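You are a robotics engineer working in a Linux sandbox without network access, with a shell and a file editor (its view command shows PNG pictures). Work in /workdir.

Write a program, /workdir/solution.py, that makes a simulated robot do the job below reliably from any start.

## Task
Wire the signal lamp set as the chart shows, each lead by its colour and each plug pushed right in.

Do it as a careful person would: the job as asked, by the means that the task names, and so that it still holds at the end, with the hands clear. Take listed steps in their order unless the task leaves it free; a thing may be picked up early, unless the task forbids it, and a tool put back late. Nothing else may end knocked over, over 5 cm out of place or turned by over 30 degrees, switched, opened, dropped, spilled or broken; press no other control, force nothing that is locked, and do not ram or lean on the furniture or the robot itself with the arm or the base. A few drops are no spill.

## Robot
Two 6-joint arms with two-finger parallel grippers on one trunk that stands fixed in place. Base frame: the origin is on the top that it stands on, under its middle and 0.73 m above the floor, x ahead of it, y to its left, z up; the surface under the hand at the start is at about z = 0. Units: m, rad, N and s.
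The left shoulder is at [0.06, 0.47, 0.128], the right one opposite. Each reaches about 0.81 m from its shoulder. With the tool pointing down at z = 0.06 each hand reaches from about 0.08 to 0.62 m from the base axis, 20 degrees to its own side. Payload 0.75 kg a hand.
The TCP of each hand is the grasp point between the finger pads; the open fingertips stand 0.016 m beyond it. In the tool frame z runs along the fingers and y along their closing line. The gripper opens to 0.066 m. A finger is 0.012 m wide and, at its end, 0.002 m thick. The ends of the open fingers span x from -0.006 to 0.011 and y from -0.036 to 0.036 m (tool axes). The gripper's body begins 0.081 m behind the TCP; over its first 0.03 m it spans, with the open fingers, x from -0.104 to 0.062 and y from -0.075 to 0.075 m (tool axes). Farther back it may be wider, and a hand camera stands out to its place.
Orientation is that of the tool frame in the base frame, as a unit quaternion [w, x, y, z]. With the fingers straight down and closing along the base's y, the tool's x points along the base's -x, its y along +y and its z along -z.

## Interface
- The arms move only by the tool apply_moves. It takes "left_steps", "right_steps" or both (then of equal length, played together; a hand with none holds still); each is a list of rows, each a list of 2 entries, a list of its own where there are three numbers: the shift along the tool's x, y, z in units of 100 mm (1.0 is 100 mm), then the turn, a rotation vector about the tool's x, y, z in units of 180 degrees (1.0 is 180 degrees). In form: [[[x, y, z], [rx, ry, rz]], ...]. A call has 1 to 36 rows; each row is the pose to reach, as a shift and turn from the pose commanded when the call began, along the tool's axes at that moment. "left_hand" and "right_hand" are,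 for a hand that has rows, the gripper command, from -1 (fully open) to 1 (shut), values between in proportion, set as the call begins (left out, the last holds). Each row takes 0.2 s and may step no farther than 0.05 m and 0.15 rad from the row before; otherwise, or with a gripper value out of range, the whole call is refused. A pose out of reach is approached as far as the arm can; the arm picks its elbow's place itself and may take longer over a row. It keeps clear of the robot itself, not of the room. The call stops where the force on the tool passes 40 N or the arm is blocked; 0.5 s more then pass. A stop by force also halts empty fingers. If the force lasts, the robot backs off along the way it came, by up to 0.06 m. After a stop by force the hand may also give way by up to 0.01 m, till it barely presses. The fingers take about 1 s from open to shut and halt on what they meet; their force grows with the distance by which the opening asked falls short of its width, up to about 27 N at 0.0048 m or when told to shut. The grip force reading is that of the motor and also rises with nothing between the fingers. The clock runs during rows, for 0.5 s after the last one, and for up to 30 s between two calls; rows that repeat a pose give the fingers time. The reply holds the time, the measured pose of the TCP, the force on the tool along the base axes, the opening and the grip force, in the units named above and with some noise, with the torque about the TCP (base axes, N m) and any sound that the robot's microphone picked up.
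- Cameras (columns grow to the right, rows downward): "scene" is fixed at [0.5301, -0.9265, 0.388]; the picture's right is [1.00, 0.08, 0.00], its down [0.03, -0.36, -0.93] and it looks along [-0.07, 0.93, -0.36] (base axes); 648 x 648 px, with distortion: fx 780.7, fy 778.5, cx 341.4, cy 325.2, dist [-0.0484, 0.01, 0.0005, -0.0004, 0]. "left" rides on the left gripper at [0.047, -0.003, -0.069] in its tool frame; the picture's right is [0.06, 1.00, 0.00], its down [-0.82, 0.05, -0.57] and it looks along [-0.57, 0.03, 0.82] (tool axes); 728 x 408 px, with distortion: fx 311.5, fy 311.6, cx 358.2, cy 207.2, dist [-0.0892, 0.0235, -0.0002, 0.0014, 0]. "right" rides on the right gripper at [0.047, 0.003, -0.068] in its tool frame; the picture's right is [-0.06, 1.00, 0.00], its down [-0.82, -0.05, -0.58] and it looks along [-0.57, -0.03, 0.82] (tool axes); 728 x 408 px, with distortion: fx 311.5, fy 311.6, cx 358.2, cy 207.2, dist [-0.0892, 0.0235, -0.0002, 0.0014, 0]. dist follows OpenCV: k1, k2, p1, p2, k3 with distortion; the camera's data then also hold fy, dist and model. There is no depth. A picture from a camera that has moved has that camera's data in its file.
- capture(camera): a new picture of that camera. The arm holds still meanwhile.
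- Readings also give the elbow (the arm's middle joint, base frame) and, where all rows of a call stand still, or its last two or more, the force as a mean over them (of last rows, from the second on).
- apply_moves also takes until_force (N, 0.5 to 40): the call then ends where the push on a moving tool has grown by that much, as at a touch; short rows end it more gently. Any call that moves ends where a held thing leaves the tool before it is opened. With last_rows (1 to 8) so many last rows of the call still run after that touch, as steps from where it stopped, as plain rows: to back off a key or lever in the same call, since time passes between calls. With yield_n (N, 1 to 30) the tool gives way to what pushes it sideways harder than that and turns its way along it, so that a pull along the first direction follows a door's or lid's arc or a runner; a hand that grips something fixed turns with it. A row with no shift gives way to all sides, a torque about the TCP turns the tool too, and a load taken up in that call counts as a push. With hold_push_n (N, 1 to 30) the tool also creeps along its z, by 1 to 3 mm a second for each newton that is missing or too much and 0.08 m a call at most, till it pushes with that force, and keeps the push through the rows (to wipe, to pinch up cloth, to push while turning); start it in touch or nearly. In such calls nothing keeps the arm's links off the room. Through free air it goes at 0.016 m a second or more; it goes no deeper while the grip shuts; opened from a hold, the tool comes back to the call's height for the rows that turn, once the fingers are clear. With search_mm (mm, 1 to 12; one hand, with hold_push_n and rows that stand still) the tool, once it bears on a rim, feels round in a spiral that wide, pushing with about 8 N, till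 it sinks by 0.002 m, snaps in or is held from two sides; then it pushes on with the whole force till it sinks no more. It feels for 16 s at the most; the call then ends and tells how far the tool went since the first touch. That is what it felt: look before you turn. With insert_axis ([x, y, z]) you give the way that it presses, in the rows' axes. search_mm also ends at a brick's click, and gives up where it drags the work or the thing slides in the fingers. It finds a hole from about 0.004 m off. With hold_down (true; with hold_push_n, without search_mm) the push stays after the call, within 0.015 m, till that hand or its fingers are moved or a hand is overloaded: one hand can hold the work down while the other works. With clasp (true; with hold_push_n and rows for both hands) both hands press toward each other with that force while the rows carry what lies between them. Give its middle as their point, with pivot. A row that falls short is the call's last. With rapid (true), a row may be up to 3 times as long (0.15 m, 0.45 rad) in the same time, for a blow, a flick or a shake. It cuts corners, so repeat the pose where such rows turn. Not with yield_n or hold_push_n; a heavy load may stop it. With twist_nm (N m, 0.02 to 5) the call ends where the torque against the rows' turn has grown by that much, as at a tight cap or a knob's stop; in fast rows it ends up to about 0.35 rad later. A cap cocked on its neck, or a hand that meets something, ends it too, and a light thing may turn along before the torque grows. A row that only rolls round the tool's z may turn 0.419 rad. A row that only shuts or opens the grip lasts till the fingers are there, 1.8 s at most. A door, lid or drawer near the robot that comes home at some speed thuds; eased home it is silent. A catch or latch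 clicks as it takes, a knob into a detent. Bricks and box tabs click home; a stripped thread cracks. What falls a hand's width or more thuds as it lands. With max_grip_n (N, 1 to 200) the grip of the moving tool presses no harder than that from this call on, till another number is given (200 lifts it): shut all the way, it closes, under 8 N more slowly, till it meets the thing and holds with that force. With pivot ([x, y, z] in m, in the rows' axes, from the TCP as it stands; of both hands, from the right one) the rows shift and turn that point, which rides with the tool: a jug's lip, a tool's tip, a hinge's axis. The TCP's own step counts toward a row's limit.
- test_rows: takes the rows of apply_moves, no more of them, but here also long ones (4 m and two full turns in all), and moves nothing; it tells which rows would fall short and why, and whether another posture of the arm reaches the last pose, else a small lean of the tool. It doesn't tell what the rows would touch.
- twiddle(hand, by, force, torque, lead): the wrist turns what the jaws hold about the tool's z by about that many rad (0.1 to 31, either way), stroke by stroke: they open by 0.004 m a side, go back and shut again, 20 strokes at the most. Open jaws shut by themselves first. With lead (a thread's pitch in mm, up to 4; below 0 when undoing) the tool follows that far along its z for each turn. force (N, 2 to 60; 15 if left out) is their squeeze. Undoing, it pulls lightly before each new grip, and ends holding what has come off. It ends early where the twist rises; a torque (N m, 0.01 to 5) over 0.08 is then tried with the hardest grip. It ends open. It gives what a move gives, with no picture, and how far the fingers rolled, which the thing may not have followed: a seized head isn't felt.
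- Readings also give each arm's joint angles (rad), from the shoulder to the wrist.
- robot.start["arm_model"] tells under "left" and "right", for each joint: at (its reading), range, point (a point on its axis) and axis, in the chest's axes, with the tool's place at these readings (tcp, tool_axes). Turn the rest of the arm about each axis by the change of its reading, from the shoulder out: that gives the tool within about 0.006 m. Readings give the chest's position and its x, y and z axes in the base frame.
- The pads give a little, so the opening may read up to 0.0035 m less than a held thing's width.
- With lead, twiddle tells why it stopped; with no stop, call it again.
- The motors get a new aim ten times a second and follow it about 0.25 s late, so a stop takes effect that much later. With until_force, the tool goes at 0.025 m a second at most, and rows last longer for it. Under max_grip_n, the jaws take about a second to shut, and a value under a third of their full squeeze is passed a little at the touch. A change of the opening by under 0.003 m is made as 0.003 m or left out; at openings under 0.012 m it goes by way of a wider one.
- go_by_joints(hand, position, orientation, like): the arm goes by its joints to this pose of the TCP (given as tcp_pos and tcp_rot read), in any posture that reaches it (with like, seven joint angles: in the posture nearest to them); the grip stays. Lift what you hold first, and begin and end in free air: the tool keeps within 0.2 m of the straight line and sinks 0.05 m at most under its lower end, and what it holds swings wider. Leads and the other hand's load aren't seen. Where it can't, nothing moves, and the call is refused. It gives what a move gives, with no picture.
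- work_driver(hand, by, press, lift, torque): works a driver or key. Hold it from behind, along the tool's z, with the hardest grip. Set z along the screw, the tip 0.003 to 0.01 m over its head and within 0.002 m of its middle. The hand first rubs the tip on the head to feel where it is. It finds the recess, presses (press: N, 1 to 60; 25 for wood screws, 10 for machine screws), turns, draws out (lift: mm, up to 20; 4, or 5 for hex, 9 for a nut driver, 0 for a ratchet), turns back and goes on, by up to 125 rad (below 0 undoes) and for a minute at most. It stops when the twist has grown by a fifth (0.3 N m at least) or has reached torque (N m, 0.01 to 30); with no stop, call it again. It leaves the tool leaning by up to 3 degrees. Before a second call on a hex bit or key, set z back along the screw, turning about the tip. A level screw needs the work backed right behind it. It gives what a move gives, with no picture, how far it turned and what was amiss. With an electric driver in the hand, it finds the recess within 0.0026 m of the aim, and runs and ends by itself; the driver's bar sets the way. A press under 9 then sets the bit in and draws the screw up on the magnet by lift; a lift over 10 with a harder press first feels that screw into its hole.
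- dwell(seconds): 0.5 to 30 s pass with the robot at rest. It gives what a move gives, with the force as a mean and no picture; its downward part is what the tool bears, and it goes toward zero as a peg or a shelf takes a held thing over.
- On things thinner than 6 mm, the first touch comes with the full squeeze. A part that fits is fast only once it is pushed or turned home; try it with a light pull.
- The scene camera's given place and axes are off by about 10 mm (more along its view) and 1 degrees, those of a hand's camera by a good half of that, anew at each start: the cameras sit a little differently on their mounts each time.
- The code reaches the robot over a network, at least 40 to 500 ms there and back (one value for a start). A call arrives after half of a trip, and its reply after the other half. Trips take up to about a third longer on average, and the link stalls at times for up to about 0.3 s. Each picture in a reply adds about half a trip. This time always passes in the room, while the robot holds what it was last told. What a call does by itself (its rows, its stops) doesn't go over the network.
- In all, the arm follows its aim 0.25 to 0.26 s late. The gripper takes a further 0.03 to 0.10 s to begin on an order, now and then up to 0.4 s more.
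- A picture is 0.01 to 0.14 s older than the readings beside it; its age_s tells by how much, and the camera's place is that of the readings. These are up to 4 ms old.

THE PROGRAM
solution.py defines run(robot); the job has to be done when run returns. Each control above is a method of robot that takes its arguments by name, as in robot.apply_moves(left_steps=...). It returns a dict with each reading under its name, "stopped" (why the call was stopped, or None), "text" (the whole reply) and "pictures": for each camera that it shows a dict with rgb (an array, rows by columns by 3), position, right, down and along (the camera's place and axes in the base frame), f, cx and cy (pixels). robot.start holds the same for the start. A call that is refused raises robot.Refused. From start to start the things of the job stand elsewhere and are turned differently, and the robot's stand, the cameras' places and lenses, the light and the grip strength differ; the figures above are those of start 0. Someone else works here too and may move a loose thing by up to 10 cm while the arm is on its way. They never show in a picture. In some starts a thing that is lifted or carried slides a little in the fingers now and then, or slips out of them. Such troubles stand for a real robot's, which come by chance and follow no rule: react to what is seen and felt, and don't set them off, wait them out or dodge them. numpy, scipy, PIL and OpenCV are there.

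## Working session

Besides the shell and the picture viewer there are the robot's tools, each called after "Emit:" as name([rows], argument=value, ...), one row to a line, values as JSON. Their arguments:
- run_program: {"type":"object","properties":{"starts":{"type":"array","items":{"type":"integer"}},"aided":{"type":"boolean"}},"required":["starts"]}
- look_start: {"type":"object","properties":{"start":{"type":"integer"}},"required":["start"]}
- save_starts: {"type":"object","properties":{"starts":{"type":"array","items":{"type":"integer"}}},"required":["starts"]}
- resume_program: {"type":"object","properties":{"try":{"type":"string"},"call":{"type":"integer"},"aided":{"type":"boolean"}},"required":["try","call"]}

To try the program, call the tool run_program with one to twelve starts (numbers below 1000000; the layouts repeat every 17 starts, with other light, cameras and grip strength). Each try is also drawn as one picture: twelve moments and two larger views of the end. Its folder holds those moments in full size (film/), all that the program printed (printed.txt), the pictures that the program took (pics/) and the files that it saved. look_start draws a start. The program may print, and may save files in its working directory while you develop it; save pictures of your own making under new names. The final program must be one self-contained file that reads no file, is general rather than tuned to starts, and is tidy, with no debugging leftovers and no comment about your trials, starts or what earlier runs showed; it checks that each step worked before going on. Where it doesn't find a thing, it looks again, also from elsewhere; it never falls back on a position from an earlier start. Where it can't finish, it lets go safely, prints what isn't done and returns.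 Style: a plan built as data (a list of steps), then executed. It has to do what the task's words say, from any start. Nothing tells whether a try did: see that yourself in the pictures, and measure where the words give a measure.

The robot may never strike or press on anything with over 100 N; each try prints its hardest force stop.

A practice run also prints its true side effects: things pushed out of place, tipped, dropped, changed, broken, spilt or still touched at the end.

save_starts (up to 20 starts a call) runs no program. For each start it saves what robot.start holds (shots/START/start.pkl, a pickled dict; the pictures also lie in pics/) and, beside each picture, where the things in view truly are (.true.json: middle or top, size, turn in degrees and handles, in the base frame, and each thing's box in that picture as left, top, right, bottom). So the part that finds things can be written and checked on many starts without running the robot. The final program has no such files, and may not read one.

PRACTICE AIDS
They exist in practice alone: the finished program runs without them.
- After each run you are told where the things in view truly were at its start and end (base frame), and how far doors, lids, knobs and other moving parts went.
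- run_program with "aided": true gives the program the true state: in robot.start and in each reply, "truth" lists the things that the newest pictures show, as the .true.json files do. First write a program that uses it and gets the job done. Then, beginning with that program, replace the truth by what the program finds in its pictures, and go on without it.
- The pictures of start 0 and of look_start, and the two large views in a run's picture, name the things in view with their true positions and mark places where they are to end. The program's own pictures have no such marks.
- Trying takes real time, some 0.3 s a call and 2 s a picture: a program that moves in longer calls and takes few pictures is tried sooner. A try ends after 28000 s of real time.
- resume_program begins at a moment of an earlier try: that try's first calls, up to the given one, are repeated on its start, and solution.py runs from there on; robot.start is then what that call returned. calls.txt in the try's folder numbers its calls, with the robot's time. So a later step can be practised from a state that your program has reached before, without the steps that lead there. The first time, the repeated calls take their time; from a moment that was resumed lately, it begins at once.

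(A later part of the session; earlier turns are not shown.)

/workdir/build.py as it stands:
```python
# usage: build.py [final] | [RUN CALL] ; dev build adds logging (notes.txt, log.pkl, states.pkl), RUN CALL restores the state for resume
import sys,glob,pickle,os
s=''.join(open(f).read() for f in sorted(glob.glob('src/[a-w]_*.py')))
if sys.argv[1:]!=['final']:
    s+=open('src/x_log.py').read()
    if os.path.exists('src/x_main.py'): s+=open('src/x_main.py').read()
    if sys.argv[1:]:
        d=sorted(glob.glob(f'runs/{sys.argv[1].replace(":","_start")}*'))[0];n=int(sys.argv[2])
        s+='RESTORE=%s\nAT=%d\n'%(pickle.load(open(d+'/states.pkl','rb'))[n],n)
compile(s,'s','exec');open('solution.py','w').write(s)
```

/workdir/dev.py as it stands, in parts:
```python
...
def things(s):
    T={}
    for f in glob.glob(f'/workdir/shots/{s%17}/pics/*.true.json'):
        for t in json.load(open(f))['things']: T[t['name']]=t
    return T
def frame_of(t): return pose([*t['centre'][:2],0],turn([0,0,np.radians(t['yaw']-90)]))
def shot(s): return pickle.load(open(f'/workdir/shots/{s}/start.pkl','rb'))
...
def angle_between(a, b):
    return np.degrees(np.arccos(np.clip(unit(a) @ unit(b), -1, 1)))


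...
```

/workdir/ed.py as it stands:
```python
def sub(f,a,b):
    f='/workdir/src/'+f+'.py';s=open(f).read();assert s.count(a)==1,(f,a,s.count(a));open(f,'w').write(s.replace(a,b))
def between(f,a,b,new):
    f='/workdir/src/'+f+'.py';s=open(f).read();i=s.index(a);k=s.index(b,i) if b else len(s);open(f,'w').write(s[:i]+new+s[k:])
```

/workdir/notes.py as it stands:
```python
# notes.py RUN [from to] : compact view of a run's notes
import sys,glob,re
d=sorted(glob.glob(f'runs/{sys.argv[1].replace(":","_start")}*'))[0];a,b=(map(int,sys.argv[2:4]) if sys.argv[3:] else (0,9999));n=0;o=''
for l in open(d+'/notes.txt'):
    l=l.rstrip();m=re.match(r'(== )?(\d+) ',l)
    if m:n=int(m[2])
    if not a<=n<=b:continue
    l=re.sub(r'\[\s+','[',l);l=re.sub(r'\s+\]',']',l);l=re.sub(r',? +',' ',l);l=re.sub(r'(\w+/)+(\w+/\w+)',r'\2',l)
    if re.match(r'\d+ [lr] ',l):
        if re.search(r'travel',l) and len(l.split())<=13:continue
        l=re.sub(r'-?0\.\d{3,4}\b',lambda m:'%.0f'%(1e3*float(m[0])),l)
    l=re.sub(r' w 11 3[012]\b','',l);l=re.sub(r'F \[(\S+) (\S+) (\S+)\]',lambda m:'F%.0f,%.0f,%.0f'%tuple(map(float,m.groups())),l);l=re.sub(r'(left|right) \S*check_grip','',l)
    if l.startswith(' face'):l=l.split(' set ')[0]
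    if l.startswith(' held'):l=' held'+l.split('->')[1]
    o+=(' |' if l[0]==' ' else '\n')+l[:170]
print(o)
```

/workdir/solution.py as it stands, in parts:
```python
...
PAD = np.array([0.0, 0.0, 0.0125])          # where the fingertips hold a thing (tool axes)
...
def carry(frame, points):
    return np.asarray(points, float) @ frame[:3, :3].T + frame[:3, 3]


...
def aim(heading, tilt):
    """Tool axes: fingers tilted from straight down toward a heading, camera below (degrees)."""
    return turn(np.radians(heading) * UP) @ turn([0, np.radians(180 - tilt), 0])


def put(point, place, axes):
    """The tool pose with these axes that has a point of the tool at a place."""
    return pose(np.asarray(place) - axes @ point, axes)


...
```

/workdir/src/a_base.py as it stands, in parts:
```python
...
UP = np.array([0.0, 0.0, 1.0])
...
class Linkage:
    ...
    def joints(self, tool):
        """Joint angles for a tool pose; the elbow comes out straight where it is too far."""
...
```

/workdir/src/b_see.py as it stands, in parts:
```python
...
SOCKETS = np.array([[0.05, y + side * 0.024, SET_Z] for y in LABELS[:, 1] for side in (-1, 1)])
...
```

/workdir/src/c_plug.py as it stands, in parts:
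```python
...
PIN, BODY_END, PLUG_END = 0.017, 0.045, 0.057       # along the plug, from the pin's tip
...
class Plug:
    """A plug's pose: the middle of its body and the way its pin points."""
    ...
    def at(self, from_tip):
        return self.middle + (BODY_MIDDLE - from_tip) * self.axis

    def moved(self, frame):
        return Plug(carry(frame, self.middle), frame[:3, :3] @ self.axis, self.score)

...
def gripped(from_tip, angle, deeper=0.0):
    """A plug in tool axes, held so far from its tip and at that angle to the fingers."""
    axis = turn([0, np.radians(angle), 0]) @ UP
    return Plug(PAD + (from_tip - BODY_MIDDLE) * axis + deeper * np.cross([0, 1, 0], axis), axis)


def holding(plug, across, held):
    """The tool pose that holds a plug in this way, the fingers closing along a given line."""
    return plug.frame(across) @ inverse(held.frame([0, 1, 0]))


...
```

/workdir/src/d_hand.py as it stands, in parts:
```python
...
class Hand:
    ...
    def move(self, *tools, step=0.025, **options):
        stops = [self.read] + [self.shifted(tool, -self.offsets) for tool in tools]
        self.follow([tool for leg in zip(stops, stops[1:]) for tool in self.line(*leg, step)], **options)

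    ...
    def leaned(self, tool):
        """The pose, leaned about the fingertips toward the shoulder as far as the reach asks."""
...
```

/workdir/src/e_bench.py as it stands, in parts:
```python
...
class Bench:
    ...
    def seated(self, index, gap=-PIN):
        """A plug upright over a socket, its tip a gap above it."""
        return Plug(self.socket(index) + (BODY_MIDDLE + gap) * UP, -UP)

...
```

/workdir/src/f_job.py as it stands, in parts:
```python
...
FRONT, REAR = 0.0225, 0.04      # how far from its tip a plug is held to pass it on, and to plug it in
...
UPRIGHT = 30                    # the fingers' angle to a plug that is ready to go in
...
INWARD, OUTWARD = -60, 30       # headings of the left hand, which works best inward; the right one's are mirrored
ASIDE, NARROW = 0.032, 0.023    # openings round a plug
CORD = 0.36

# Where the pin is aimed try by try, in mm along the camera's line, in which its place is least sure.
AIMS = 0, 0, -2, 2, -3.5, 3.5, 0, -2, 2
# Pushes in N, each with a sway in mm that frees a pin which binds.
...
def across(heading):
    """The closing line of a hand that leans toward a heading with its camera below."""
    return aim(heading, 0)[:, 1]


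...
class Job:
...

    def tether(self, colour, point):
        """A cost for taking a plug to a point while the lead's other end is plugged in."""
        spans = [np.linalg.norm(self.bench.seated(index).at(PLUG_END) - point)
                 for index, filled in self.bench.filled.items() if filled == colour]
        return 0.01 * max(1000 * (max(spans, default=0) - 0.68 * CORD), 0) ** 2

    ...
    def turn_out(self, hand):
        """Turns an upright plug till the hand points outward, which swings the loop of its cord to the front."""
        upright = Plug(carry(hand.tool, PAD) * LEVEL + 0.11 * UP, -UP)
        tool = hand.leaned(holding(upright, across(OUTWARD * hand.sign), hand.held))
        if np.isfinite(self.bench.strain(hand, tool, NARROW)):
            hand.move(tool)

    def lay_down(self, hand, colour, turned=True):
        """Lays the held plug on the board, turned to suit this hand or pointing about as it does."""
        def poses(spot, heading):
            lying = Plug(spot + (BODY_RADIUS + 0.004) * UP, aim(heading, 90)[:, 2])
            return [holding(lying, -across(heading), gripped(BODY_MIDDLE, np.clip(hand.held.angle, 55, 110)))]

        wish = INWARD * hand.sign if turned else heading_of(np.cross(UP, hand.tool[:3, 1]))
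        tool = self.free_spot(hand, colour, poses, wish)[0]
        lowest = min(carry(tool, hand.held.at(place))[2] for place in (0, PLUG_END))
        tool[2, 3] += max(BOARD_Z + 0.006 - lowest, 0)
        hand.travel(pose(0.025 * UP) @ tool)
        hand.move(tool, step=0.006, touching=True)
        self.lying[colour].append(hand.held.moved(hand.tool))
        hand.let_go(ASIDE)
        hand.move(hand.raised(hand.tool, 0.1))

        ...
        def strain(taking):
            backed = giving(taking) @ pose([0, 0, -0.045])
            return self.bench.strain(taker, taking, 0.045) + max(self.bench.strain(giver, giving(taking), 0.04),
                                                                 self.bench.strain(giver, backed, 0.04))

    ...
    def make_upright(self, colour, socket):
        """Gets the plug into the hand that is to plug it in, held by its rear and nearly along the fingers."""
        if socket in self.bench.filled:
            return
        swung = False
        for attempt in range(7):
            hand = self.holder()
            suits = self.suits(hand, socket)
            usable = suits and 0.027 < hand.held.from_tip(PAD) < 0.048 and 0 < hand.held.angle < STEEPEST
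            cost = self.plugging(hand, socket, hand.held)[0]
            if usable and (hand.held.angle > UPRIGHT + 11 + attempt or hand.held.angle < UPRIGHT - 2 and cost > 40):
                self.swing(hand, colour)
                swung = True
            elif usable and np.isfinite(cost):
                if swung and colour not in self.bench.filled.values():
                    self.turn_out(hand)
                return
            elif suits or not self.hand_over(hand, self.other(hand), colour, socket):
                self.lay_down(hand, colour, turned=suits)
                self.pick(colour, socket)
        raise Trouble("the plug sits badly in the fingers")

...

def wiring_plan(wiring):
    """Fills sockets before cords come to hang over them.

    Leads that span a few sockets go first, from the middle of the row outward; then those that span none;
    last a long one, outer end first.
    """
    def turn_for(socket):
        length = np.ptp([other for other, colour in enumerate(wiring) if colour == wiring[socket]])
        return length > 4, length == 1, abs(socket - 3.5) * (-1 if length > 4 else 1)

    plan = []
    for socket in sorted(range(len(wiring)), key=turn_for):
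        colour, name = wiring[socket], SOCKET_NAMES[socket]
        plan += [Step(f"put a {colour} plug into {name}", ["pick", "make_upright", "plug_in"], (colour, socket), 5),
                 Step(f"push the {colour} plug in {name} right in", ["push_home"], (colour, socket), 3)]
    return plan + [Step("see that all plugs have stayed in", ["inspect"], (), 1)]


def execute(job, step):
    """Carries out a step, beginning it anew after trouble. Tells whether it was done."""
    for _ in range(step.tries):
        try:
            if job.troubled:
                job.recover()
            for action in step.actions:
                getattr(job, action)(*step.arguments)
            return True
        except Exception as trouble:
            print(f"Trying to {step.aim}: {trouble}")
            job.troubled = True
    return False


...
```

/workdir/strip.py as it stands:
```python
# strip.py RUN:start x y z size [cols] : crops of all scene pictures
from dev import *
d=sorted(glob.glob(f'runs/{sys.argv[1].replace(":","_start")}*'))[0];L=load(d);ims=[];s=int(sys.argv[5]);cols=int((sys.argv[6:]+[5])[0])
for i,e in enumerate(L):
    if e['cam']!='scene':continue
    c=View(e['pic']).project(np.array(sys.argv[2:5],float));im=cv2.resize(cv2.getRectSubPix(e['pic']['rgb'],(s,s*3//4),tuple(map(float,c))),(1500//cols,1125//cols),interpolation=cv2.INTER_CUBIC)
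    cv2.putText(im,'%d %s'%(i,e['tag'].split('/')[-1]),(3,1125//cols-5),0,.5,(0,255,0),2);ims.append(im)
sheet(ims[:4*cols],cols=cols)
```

```bash
cd /workdir && sed -n 1,175p src/a_base.py; grep -n "SOCKETS =\|BLOCKS =\|BOARD_\(Z\|MIDDLE\|HALF\).*=\|SET_HALF.*=" -A2 src/b_see.py | head -40
```

```text
"""Wires the signal lamp set as its chart shows.

The hands' cameras find the set, which also serves to put the arms' readings right, and the chart gives
each socket's colour. From that a plan is built. Each plug is picked up, made upright in the fingers
(by a swing about its pin, or by passing it to the other hand), guided into its socket by sight and
pushed till it snaps. At the end all plugs are looked at again and the hands are taken away.
"""
from collections import namedtuple
from copy import copy

import cv2
import numpy as np
from scipy import ndimage
from scipy.spatial.transform import Rotation

UP = np.array([0.0, 0.0, 1.0])
LEVEL = np.array([1.0, 1.0, 0.0])
PAD = np.array([0.0, 0.0, 0.0125])          # where the fingertips hold a thing (tool axes)


class Trouble(Exception):
    """A step did not work out."""


def cheapest(options):
    """Of (cost, choice) pairs, the choice with the least finite cost, else None."""
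    cost, choice = min(options, key=lambda option: option[0], default=(np.inf, None))
    return choice if np.isfinite(cost) else None


def thriftiest(options, more):
    """The least (cost, choice) once more(choice) is added, which is worked out only where it matters."""
    best = (np.inf, None)
    for cost, choice in sorted(options, key=lambda option: option[0]):
        if cost < best[0]:
            best = min(best, (cost + more(choice), choice), key=lambda option: option[0])
    return best


# ---------------------------------------------------------------- geometry

def unit(v):
    v = np.asarray(v, float)
    return v / np.maximum(np.linalg.norm(v, axis=-1, keepdims=True), 1e-12)


def turn(rotvec):
    return cv2.Rodrigues(np.array(rotvec, float))[0]


def turn_of(matrix):
    return Rotation.from_matrix(matrix[:3, :3]).as_rotvec()


def pose(place=(0, 0, 0), axes=None):
    frame = np.eye(4)
    frame[:3, 3] = place
    if axes is not None:
        frame[:3, :3] = axes
    return frame


def inverse(frame):
    return pose(-frame[:3, :3].T @ frame[:3, 3], frame[:3, :3].T)


def carry(frame, points):
    return np.asarray(points, float) @ frame[:3, :3].T + frame[:3, 3]


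def nudge(change, about=(0, 0, 0)):
    """The motion that turns by change[3:] about a point and shifts by change[:3]."""
    axes = turn(change[3:])
    return pose(np.add(about, change[:3]) - axes @ about, axes)


def aim(heading, tilt):
    """Tool axes: fingers tilted from straight down toward a heading, camera below (degrees)."""
    return turn(np.radians(heading) * UP) @ turn([0, np.radians(180 - tilt), 0])


def put(point, place, axes):
    """The tool pose with these axes that has a point of the tool at a place."""
    return pose(np.asarray(place) - axes @ point, axes)


def heading_of(v):
    return np.degrees(np.arctan2(v[1], v[0]))


# -------------------------------------------------------------- kinematics

class Linkage:
    """An arm's joints: swing, upper arm's rise, elbow, forearm roll, wrist bend, tool roll."""

    LOW = np.radians([-170, 5, 16, -170, 16, -170])
    HIGH = np.radians([170, 170, 160, 170, 120, 170])

    def __init__(self, model, chest):
        points = np.array(model["point"])
        self.shoulder = points[1] + chest
        self.upper = np.linalg.norm(points[3] - points[1])
        self.fore = np.linalg.norm(points[5] - points[3])
        self.hand = np.linalg.norm(np.array(model["tcp"]) - points[5])

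    def links(self, q):
        """Elbow, wrist and tool pose at these joint angles."""
        axes = turn([0, 0, q[0]]) @ turn([0, -q[1], 0])
        elbow = self.shoulder + self.upper * axes[:, 0]
        axes = axes @ turn([0, q[2], 0])
        wrist = elbow + self.fore * axes[:, 0]
        axes = axes @ turn([q[3], 0, 0]) @ turn([0, q[4], 0]) @ turn([q[5], 0, 0])
        tool = pose(wrist + self.hand * axes[:, 0], axes @ turn([0, np.pi / 2, 0]))
        return elbow, wrist, tool

    def tool(self, q):
        return self.links(q)[2]

    def joints(self, tool):
        """Joint angles for a tool pose; the elbow comes out straight where it is too far."""
        reach = tool[:3, 3] - self.hand * tool[:3, 2] - self.shoulder
        span = np.linalg.norm(reach)
        cosine = (span ** 2 - self.upper ** 2 - self.fore ** 2) / (2 * self.upper * self.fore)
        elbow = np.arccos(np.clip(cosine, -1, 1))
        rise = np.arcsin(reach[2] / span) + np.arctan2(
            self.fore * np.sin(elbow), self.upper + self.fore * np.cos(elbow))
        swing = np.arctan2(reach[1], reach[0])
        forearm = turn([0, 0, swing]) @ turn([0, elbow - rise, 0])
        w = forearm.T @ tool[:3, :3] @ turn([0, -np.pi / 2, 0])
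        return np.array([swing, rise, elbow, np.arctan2(w[1, 0], -w[2, 0]),
                         np.arccos(np.clip(w[0, 0], -1, 1)), np.arctan2(w[0, 1], w[0, 2])])

    def slack(self, tool):
        """Degrees left to the nearest joint limit; negative where the pose is out of reach."""
        q = self.joints(tool)
        return np.degrees(min(np.min(q - self.LOW), np.min(self.HIGH - q)))

    def levers(self, q, point=PAD):
        """How a point of the tool moves with each joint, a row for each."""
        place = carry(self.tool(q), point)
        return np.array([carry(self.tool(q + step), point) - place for step in np.eye(6) * 1e-5]) / 1e-5

    def drawn_in(self, tool):
        """The pose, shifted level toward the shoulder as far as it lies beyond an easy reach."""
        reach = tool[:3, 3] - self.hand * tool[:3, 2] - self.shoulder
        level = np.sqrt((0.985 * (self.upper + self.fore)) ** 2 - reach[2] ** 2)
        return pose(reach * LEVEL * min(level / np.hypot(*reach[:2]) - 1, 0)) @ tool

    def between(self, first, last, share):
        """A pose on the way by the joints, no lower than the straight way would be."""
        q = (1 - share) * self.joints(first) + share * self.joints(last)
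        tool = self.tool(q)
        sag = (1 - share) * first[2, 3] + share * last[2, 3] - tool[2, 3]
        q[1] += max(sag, 0) / np.hypot(*(tool[:3, 3] - self.shoulder)[:2])
        return self.tool(q)


# ---------------------------------------------------------------- pictures

def camera_pose(picture):
    axes = np.column_stack([picture["right"], picture["down"], picture["along"]])
    return pose(picture["position"], Rotation.from_matrix(axes).as_matrix())


class View:
    """A picture with its lens, and the camera's pose in the frame that is worked in."""

    def __init__(self, picture, frame=None):
        self.rgb = np.asarray(picture["rgb"], np.float32)
        self.focal = np.array([picture["f"], picture.get("fy", picture["f"])])
        self.centre = np.array([picture["cx"], picture["cy"]])
        self.dist = np.array(picture.get("dist", np.zeros(5)), float)
        self.frame = camera_pose(picture) if frame is None else frame
        self.clear = np.ones(self.rgb.shape[:2], np.float32)

71:BOARD_Z = 0.009
72:BOARD_MIDDLE, BOARD_HALF = np.array([0.085, 0.0]), np.array([0.185, 0.44])
73:SET_Z, SET_HALF = 0.037, np.array([0.08, 0.2])
74-LABELS = np.array([[0.022, 0.098 * k] for k in (-1.5, -0.5, 0.5, 1.5)])
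75-LABEL_HALF = np.array([0.0145, 0.0435])
76:SOCKETS = np.array([[0.05, y + side * 0.024, SET_Z] for y in LABELS[:, 1] for side in (-1, 1)])
77-SOCKET_NAMES = ("LAMP IN", "LAMP OUT", "BATTERY -", "BATTERY +", "BUZZER IN", "BUZZER OUT", "KEY IN", "KEY OUT")
78-RING, RING_COLOURS = 0.0085, ["red" if "+" in name else "black" for name in SOCKET_NAMES]
--
122:    wood = np.min([outside(points, LABELS, LABEL_HALF), ring, -outside(points, [[0, 0]], SET_HALF)], axis=0)
123-    return Face(pose([0, 0, SET_Z]), points, wood,
124-                [*rectangle_edges(LABELS, LABEL_HALF, (14, 6), (0, 0, 1)),
```

```bash
cd /workdir && python - <<'EOF'
import sys;sys.path.insert(0,'/workdir')
from ed import *
old=open('snap/src057/f_job.py').read()
a=old.index('def wiring_plan');b=old.index('def execute')
s=open('src/f_job.py').read()
s=s[:s.index('def wiring_plan')]+old[a:b]+s[s.index('def execute'):]
open('src/f_job.py','w').write(s)
sub('f_job','''CORD = 0.36
''','''CORD = 0.36
# The way on which a cord is led out from its plugged end: ahead, toward the hand's own side, and up.
PAYING_OUT = [0.1, 0.06, 0.21], [0.15, 0.14, 0.14], [0.16, 0.2, 0.03]
''')
sub('f_job','''    def lay_down(self''','''    def pay_out(self, hand, end):
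        """Lifts a cord whose other end is plugged in off the row, and leads it out so that its slack falls ahead."""
        places = end + np.multiply(PAYING_OUT, [1, hand.sign, 1]) @ self.bench.set[:3, :3].T
        tools = [hand.leaned(holding(Plug(place, -UP), across(INWARD * hand.sign), hand.held)) for place in places]
        if all(np.isfinite(self.bench.strain(hand, tool, NARROW)) for tool in tools):
            hand.move(*tools)

    def lay_down(self''')
sub('f_job','''                if swung and colour not in self.bench.filled.values():
                    self.turn_out(hand)
''','''                ends = self.plugged_ends(colour)
                if swung and not ends:
                    self.turn_out(hand)
                elif ends and len(self.bench.filled) < len(SOCKETS) - 1:
                    self.pay_out(hand, ends[0])
''')
sub('f_job','''    def tether(self''','''    def plugged_ends(self, colour):
        """Where the cord leaves those plugs of a lead that are plugged in."""
        return [self.bench.seated(index).at(PLUG_END) for index, each in self.bench.filled.items() if each == colour]

    def tether(self''')
sub('f_job','''        spans = [np.linalg.norm(self.bench.seated(index).at(PLUG_END) - point)
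                 for index, filled in self.bench.filled.items() if filled == colour]
''','''        spans = [np.linalg.norm(end - point) for end in self.plugged_ends(colour)]
''')
EOF
cat > t_pay.py <<'EOF'
from dev import *
class R:
    def __init__(s,st):s.start=st
    def capture(s,camera):return s.start
for s in range(17):
    j=Job(R(shot(s)));j.bench.set=frame_of(things(s)['signal lamp set']);o='%2d %s'%(s,j.bench.set[:2,3].round(2))
    for h,e in((0,3),(1,2)):
        hand=j.hands[h];hand.held=gripped(REAR,UPRIGHT);end=j.bench.seated(e).at(PLUG_END)
        places = end + np.multiply(PAYING_OUT, [1, hand.sign, 1]) @ j.bench.set[:3, :3].T
        for p in places:
            t=hand.leaned(holding(Plug(p, -UP), across(INWARD * hand.sign), hand.held));g=hand.held.moved(t)
            o+=' | l%.0f m%.0f %s'%(angle_between(g.axis,-UP),1e3*np.linalg.norm(g.middle-p),','.join('%.0f'%x for x in np.degrees(hand.linkage.joints(t))[2:]))
        o+=' |'
    print(o)
EOF
python t_pay.py; grep "^==" runs/057_start174/notes.txt | head -22 | tr '\n' ';'
```

```text
 0 [ 0.4  -0.05] | l30 m5 21,-13,49,23 | l25 m4 30,-20,47,36 | l10 m2 29,-19,56,39 | | l0 m0 38,18,84,-35 | l0 m0 53,23,75,-51 | l0 m0 73,29,59,-68 |
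 1 [ 0.4  -0.02] | l25 m4 27,-14,53,25 | l15 m2 22,-17,63,33 | l0 m0 21,-17,71,37 | | l0 m0 27,16,88,-30 | l0 m0 46,21,76,-46 | l0 m0 68,27,59,-63 |
 2 [0.4  0.11] | l0 m1 20,-16,90,29 | l0 m0 42,-21,77,45 | l0 m0 65,-27,60,61 | | l25 m4 26,14,54,-26 | l15 m2 20,17,64,-34 | l5 m1 33,20,61,-42 |
 3 [0.44 0.04] | l15 m2 22,-16,70,31 | l5 m1 24,-19,77,39 | l0 m0 49,-23,63,52 | | l25 m4 27,19,55,-35 | l20 m3 24,23,59,-45 | l10 m2 29,24,60,-51 |
 4 [0.42 0.02] | l20 m3 29,-16,60,29 | l10 m2 25,-19,69,38 | l0 m0 38,-21,66,46 | | l15 m2 33,17,66,-33 | l5 m1 25,20,77,-40 | l0 m0 45,23,65,-52 |
 5 [ 0.46 -0.03] | l30 m5 24,-18,49,32 | l20 m3 32,-22,54,42 | l0 m0 27,-19,70,41 | | l20 m3 21,20,67,-39 | l20 m3 23,26,62,-52 | l10 m2 22,26,66,-57 |
 6 [ 0.43 -0.06] | l35 m5 22,-16,42,28 | l25 m4 21,-20,51,36 | l10 m2 23,-20,59,40 | | l5 m1 30,19,82,-37 | l0 m0 32,22,83,-48 | l0 m0 56,27,65,-64 |
 7 [0.42 0.05] | l10 m1 20,-15,77,29 | l0 m0 25,-19,82,38 | l0 m0 58,-24,60,54 | | l25 m4 29,18,54,-33 | l20 m3 25,22,58,-43 | l10 m2 29,24,59,-50 |
 8 [ 0.42 -0.01] | l30 m5 24,-15,48,27 | l25 m4 24,-21,50,38 | l15 m2 32,-24,50,46 | | l0 m0 26,16,88,-31 | l0 m0 49,22,75,-48 | l0 m0 72,28,58,-65 |
 9 [0.43 0.02] | l20 m3 21,-15,63,28 | l15 m2 32,-21,61,41 | l0 m0 32,-20,68,44 | | l15 m2 30,17,67,-34 | l5 m1 21,20,79,-40 | l0 m0 42,23,67,-53 |
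10 [ 0.45 -0.05] | l40 m6 31,-23,33,37 | l25 m4 20,-21,52,39 | l10 m2 25,-21,59,42 | | l10 m2 20,19,80,-38 | l10 m2 32,24,71,-52 | l0 m0 36,25,72,-58 |
11 [0.45 0.04] | l25 m4 22,-18,58,33 | l20 m3 20,-22,60,43 | l10 m2 27,-24,60,50 | | l15 m2 23,17,70,-32 | l5 m1 22,20,78,-40 | l0 m0 47,24,65,-53 |
12 [ 0.42 -0.03] | l30 m5 24,-15,48,26 | l25 m4 31,-21,47,39 | l10 m2 29,-21,57,42 | | l0 m0 24,17,89,-32 | l0 m0 44,22,77,-48 | l0 m0 67,28,60,-64 |
13 [0.44 0.02] | l20 m3 21,-16,64,30 | l10 m2 20,-19,72,39 | l0 m0 37,-21,67,47 | | l20 m3 24,18,64,-34 | l15 m2 21,22,67,-44 | l5 m1 28,24,67,-51 |
14 [ 0.43 -0.02] | l30 m5 25,-17,48,29 | l20 m3 22,-19,58,37 | l5 m1 22,-19,66,40 | | l10 m2 31,18,74,-36 | l0 m0 21,21,86,-43 | l0 m0 51,26,65,-59 |
15 [ 0.42 -0.06] | l35 m5 31,-17,38,28 | l20 m3 22,-17,56,33 | l5 m1 27,-18,63,37 | | l5 m1 33,19,81,-37 | l0 m0 33,22,82,-48 | l0 m0 55,27,65,-64 |
16 [ 0.4  -0.02] | l20 m3 26,-13,60,25 | l10 m2 32,-17,65,35 | l0 m0 47,-20,61,43 | | l10 m2 33,17,73,-34 | l5 m1 32,21,75,-44 | l0 m0 47,24,66,-55 |
== 2 find_set;== 18 read_chart;== 21 pick red 3;== 34 make_upright red 3;== 45 plug_in red 3;== 62 push_home red 3;== 75 pick red 6;== 87 make_upright red 6;== 98 plug_in red 6;== 117 push_home red 6;== 126 pick black 2;== 139 make_upright black 2;== 151 plug_in black 2;== 174 push_home black 2;== 174 pick black 1;== 186 make_upright black 1;== 198 plug_in black 1;== 218 push_home black 1;== 218 pick yellow 4;== 231 make_upright yellow 4;== 242 plug_in yellow 4;== 260 push_home yellow 4;
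```

```bash
cd /workdir && python - <<'EOF'
import sys;sys.path.insert(0,'/workdir')
from ed import *
sub('f_job','''# The way on which a cord is led out from its plugged end: ahead, toward the hand's own side, and up.
PAYING_OUT = [0.1, 0.06, 0.21], [0.15, 0.14, 0.14], [0.16, 0.2, 0.03]
''','''# The way on which a cord is led out from its plugged end: ahead, toward the hand's own side, up, and the hand's tilt.
PAYING_OUT = (0.1, 0.06, 0.21, 55), (0.14, 0.15, 0.14, 48), (0.16, 0.2, 0.04, 38)
''')
between('f_job','''        places = end + np.multiply''','''        if all(np.isfinite(self.bench.strain(hand, tool, NARROW))''','''        axes, heading = self.bench.set[:3, :3], INWARD * hand.sign
        tools = [hand.leaned(put(PAD, end + axes @ [x, y * hand.sign, z], aim(heading, tilt)))
                 for x, y, z, tilt in PAYING_OUT]
''')
s=open('t_pay.py').read()
s=s.replace('''        places = end + np.multiply(PAYING_OUT, [1, hand.sign, 1]) @ j.bench.set[:3, :3].T
        for p in places:
            t=hand.leaned(holding(Plug(p, -UP), across(INWARD * hand.sign), hand.held));''','''        for x,y,z,tilt in PAYING_OUT:
            p=end+j.bench.set[:3,:3]@[x,y*hand.sign,z];t=hand.leaned(put(PAD,p,aim(INWARD*hand.sign,tilt)));''').replace('g.middle-p','carry(t,PAD)-p').replace('range(17)','(0,2,3,5,6,7,10,11)')
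open('t_pay.py','w').write(s)
EOF
cat ed.py; grep -n "def pay_out" -A9 src/f_job.py; python t_pay.py; python build.py 057:174 198; cat old/x_film2.py | head -7 >> solution.py; echo "UNTIL=1;FSTEP=3" >> solution.py
```

```text
def sub(f,a,b):
    f='/workdir/src/'+f+'.py';s=open(f).read();assert s.count(a)==1,(f,a,s.count(a));open(f,'w').write(s.replace(a,b))
def between(f,a,b,new):
    f='/workdir/src/'+f+'.py';s=open(f).read();i=s.index(a);k=s.index(b,i) if b else len(s);open(f,'w').write(s[:i]+new+s[k:])
404:    def pay_out(self, hand, end):
405-        """Lifts a cord whose other end is plugged in off the row, and leads it out so that its slack falls ahead."""
406-        axes, heading = self.bench.set[:3, :3], INWARD * hand.sign
407-        tools = [hand.leaned(put(PAD, end + axes @ [x, y * hand.sign, z], aim(heading, tilt)))
408-                 for x, y, z, tilt in PAYING_OUT]
409-        if all(np.isfinite(self.bench.strain(hand, tool, NARROW)) for tool in tools):
410-            hand.move(*tools)
411-
412-    def lay_down(self, hand, colour, turned=True):
413-        """Lays the held plug on the board, turned to suit this hand or pointing about as it does."""
 0 [ 0.4  -0.05] | l30 m0 23,-21,49,25 | l18 m1 20,-24,61,33 | l8 m0 20,-22,64,37 | | l25 m0 72,45,52,-60 | l18 m0 76,46,58,-72 | l8 m0 79,40,55,-78 |
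 2 [0.4  0.11] | l25 m0 65,-41,50,53 | l18 m0 69,-43,56,66 | l8 m0 72,-38,54,71 | | l25 m0 27,23,55,-28 | l18 m0 35,29,56,-41 | l8 m0 36,26,58,-45 |
 3 [0.44 0.04] | l25 m0 44,-34,53,42 | l18 m0 53,-38,56,56 | l8 m0 58,-33,55,61 | | l25 m0 26,30,58,-36 | l18 m0 23,32,65,-45 | l12 m0 32,31,58,-55 |
 5 [ 0.46 -0.03] | l30 m0 23,-29,52,35 | l18 m0 34,-31,59,44 | l8 m0 41,-28,58,50 | | l25 m0 31,37,61,-45 | l22 m0 31,40,62,-58 | l12 m0 23,33,66,-59 |
 6 [ 0.43 -0.06] | l35 m0 22,-26,44,31 | l23 m0 25,-28,54,39 | l13 m0 28,-26,55,44 | | l25 m0 61,44,55,-58 | l18 m0 62,44,61,-68 | l8 m0 62,37,60,-73 |
 7 [0.42 0.05] | l25 m0 51,-35,51,45 | l18 m0 61,-39,54,58 | l8 m0 66,-35,53,64 | | l25 m0 28,29,57,-35 | l18 m0 25,32,64,-44 | l12 m0 32,31,57,-54 |
10 [ 0.45 -0.05] | l40 m0 30,-36,36,43 | l23 m0 23,-30,55,41 | l13 m0 29,-27,56,46 | | l25 m0 49,42,57,-54 | l18 m0 47,41,64,-63 | l8 m0 46,35,64,-66 |
11 [0.45 0.04] | l25 m0 20,-29,60,34 | l18 m0 20,-31,66,43 | l12 m0 30,-31,59,54 | | l25 m0 44,35,54,-44 | l18 m0 52,38,57,-57 | l8 m0 56,34,56,-62 |
```

Emit:
resume_program(try="057_start174", call=198)

```text
start 174: the program ran to its end; ended at 525 s after 67 calls; force stops 0; side effects: none; picture: runs/059_start174/film.png
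truly, at the start (base frame, m): red lead middle [0.428, -0.241, 0.012]; red plug middle [0.543, -0.269, 0.015], turned 90.0 degrees; red plug middle [0.543, -0.213, 0.015], turned 90.0 degrees; yellow lead middle [0.446, 0.399, 0.012]; yellow plug middle [0.561, 0.372, 0.015], turned 90.0 degrees; yellow plug middle [0.561, 0.427, 0.015], turned 90.0 degrees; blue lead middle [0.453, -0.351, 0.012]; blue plug middle [0.568, -0.378, 0.015], turned 90.0 degrees; blue plug middle [0.568, -0.323, 0.015], turned 90.0 degrees; black lead middle [0.421, 0.289, 0.012]; black plug middle [0.536, 0.261, 0.015], turned 90.0 degrees; black plug middle [0.536, 0.317, 0.015], turned 90.0 degrees; signal lamp set middle [0.419, 0.024, 0.049], turned 90.0 degrees; wiring chart middle [0.161, 0.072, 0.133], turned 88.0 degrees; signal project board middle [0.504, 0.024, 0.005], turned 90.0 degrees
truly, at the end (base frame, m): red lead middle [0.496, 0.084, 0.056]; red plug middle [0.468, 0.147, 0.049], turned -131.0 degrees; red plug middle [0.469, -0.001, 0.049], turned -21.0 degrees; yellow lead middle [0.446, 0.399, 0.012]; yellow plug middle [0.561, 0.372, 0.015], turned 90.0 degrees; yellow plug middle [0.561, 0.427, 0.015], turned 90.0 degrees; blue lead middle [0.453, -0.351, 0.012]; blue plug middle [0.568, -0.378, 0.015], turned 90.0 degrees; blue plug middle [0.568, -0.323, 0.015], turned 90.0 degrees; black lead middle [0.43, -0.047, 0.139]; black plug middle [0.469, -0.049, 0.049], turned 149.0 degrees; black plug middle [0.469, -0.099, 0.049], turned 132.0 degrees; signal lamp set middle [0.419, 0.024, 0.049], turned 90.0 degrees; wiring chart middle [0.161, 0.072, 0.133], turned 88.0 degrees
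                                               ^^^^^^^^^^^^^^^^^^^
<run_path>.Abort: done

home {1, 2, 3, 6} filled 4 pics 30
```

```bash
cd /workdir && python strip.py 059 0.52 -0.1 0.17 400 5; cp v/a.png v/b.png; python notes.py 059 | grep -v scene | cut -c1-150 | tail -30; ls runs/059*/film
```

```text
222 r plug_in/bring 3 [554 -103 102] F6,3,-1 w 12 33
224 r plug_in/hover 3 [526 -107 106] F7,4,-0 w 12 33
226 r plug_in/hover 3 [497 -112 109] F7,3,-1 w 12 34
228 r plug_in/hover 3 [466 -116 111] F6,4,-0 w 12 33
230 r plug_in/hover 2 [466 -116 111] F6,4,0 w 12 32
232 PIC 18 right plug_in/hover | held 41.9@31 d-0.5 s0.93 | face 52/5 [-0.3 0.2 -0.1]
233 r plug_in/hover 4 [466 -109 97] F-4,-3,-1 w 12 33
234 PIC 19 right plug_in/hover | held 41.9@31 d-0.5 s0.93 | face 49/4 [-0.1 -0.2 0.5] | corded [] tilt 0
235 r enter/shift 3 [468 -108 93] F-5,-3,0 w 12 33
237 r enter/shift 3 [468 -108 93] F-4,-3,0 w 12 33
239 r enter/shift 1 [468 -108 93] F-5,-3,1 w 12 34
241 r settle/shift 3 [470 -106 90] F-6,-4,-1 w 12 33
243 r settle/shift 3 [471 -105 91] F-2,-0,1 w 12 33
245 r settle/shift 1 [471 -105 91] F-2,-2,2 w 12 33
247 r settle/shift 3 [468 -106 87] F4,4,-0 w 12 33
249 r settle/shift 3 [468 -106 87] F4,2,-0 w 12 32
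251 r settle/shift 1 [468 -106 87] F4,2,-2 w 12 33
253 r enter/shove 3 [468 -106 86] F-5,-2,3 w 12 33 | 2N [-0.6 -0.8 -1.1]
254 r enter/shove 3 [468 -106 86] F-4,-2,3 w 12 33 | 2N [-0.4 -0.6 -1.4]
255 r enter/shove 3 [468 -106 81] F-2,-2,4 w 11 34 | 4N [-0.9 -1.3 -5.8]
256 PIC 29 right plug_in/enter | held 40.7@24 d1.6 s0.85 | face 41/0 [-0.2 0.2 0.3] | entered True
257 r press_in/shove 3 [468 -107 76] F-1,-1,6 w 11 33 | 7N [0. -1.1 30.5]
258 r press_in/shove 3 [468 -107 74] F-3,-3,13 w 11 33 | 9N [0.3 -1. 28.7]
259 r press_in/shove 3 [469 -106 71] F-1,-0,13 w 11 33 | 11N [0.5 -0.4 25.6]
260 r press_in/shove 3 [468 -106 70] F-2,-1,16 w 11 34 heard: snap | 13N [0.3 -0.3 24.1]
261 r press_in/shove 3 [468 -106 70] F0,1,22 w 11 33 | 18N [-0. -0.2 24.]
262 r press_in/let_up 2 [468 -106 70] F4,2,2 w 11 33
263 r let_go/grip 1 [468 -106 70] F-1,-1,1 w 20 0
264 r plug_in/leave 5 [458 -135 123] F5,4,-0 w 20 0
265 r park/travel 20 [408 -421 219] F4,1,2 w 20 0
00_0s.png
01_57s.png
02_116s.png
03_167s.png
04_280s.png
05_397s.png
06_471s.png
07_480s.png
08_487s.png
09_495s.png
10_501s.png
11_525s.png
```

View /workdir/v/b.png

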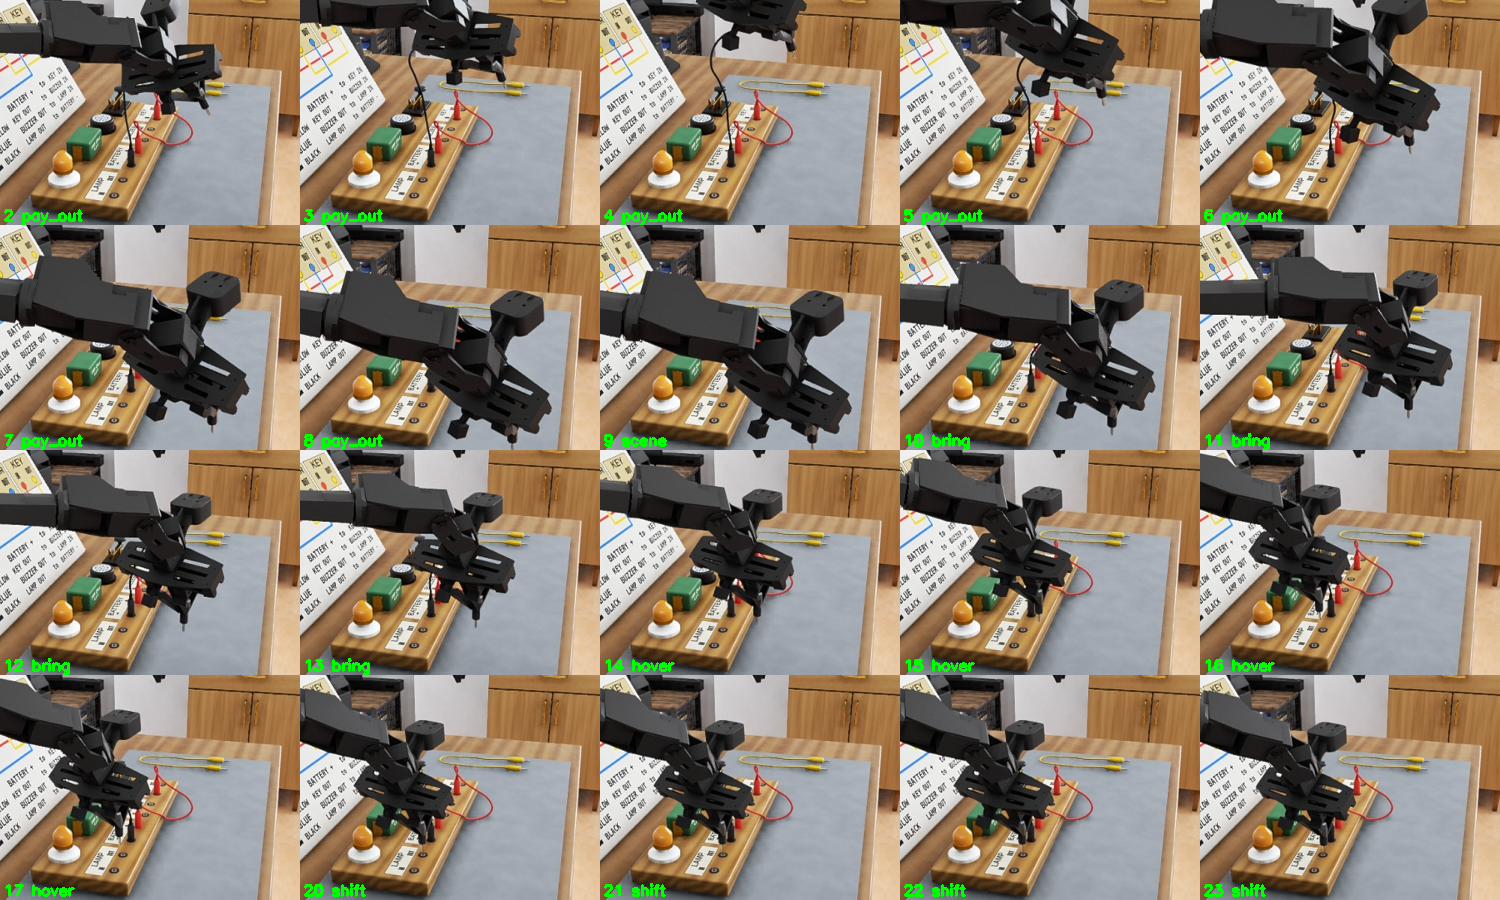

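View /workdir/runs/059_start174/film.png

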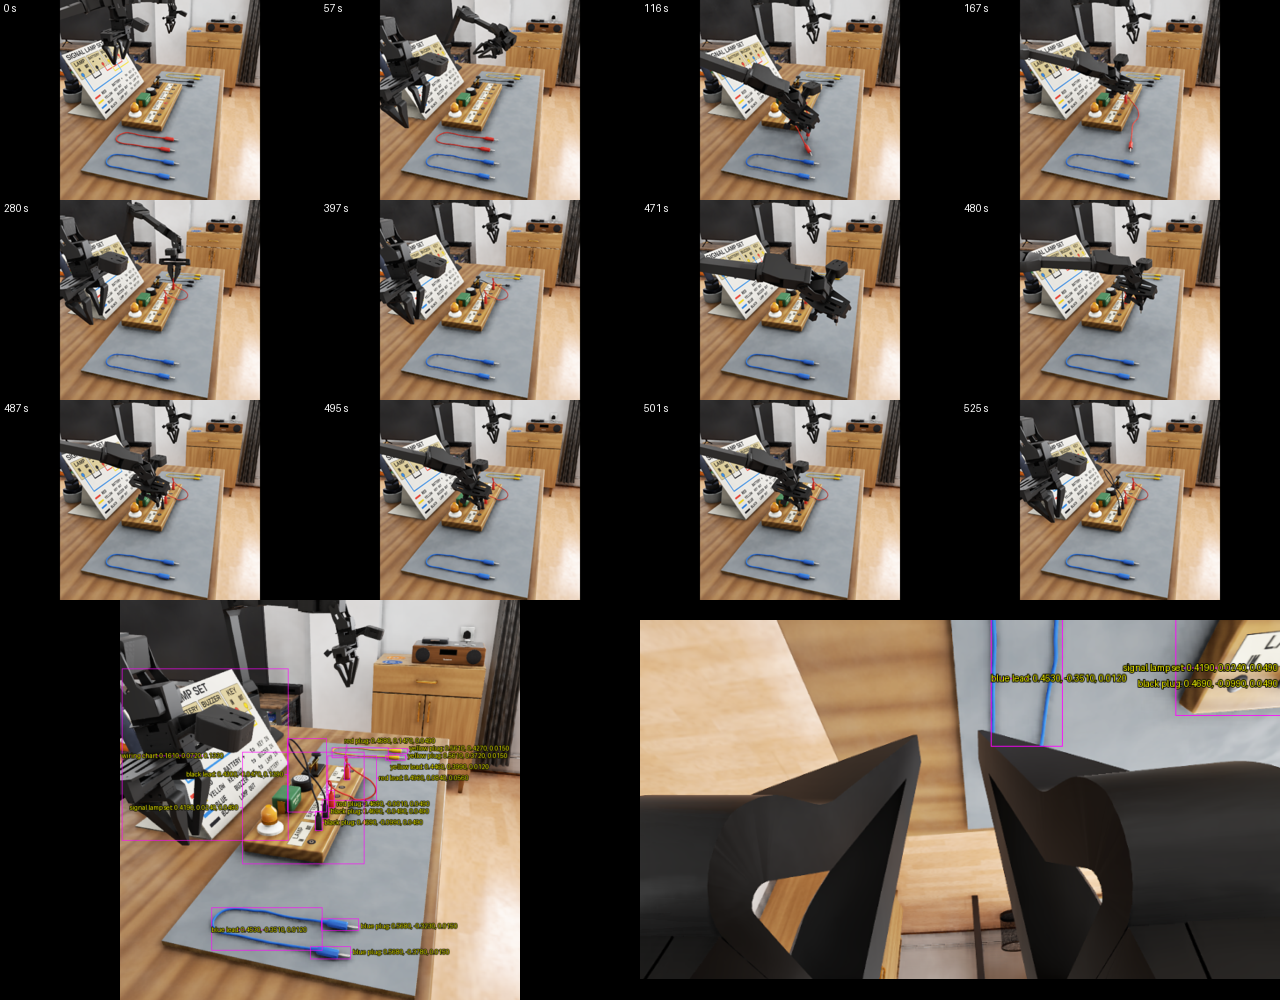

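```bash
cd /workdir && python build.py && cp -r src snap/src060
```

```text
(no output)
```

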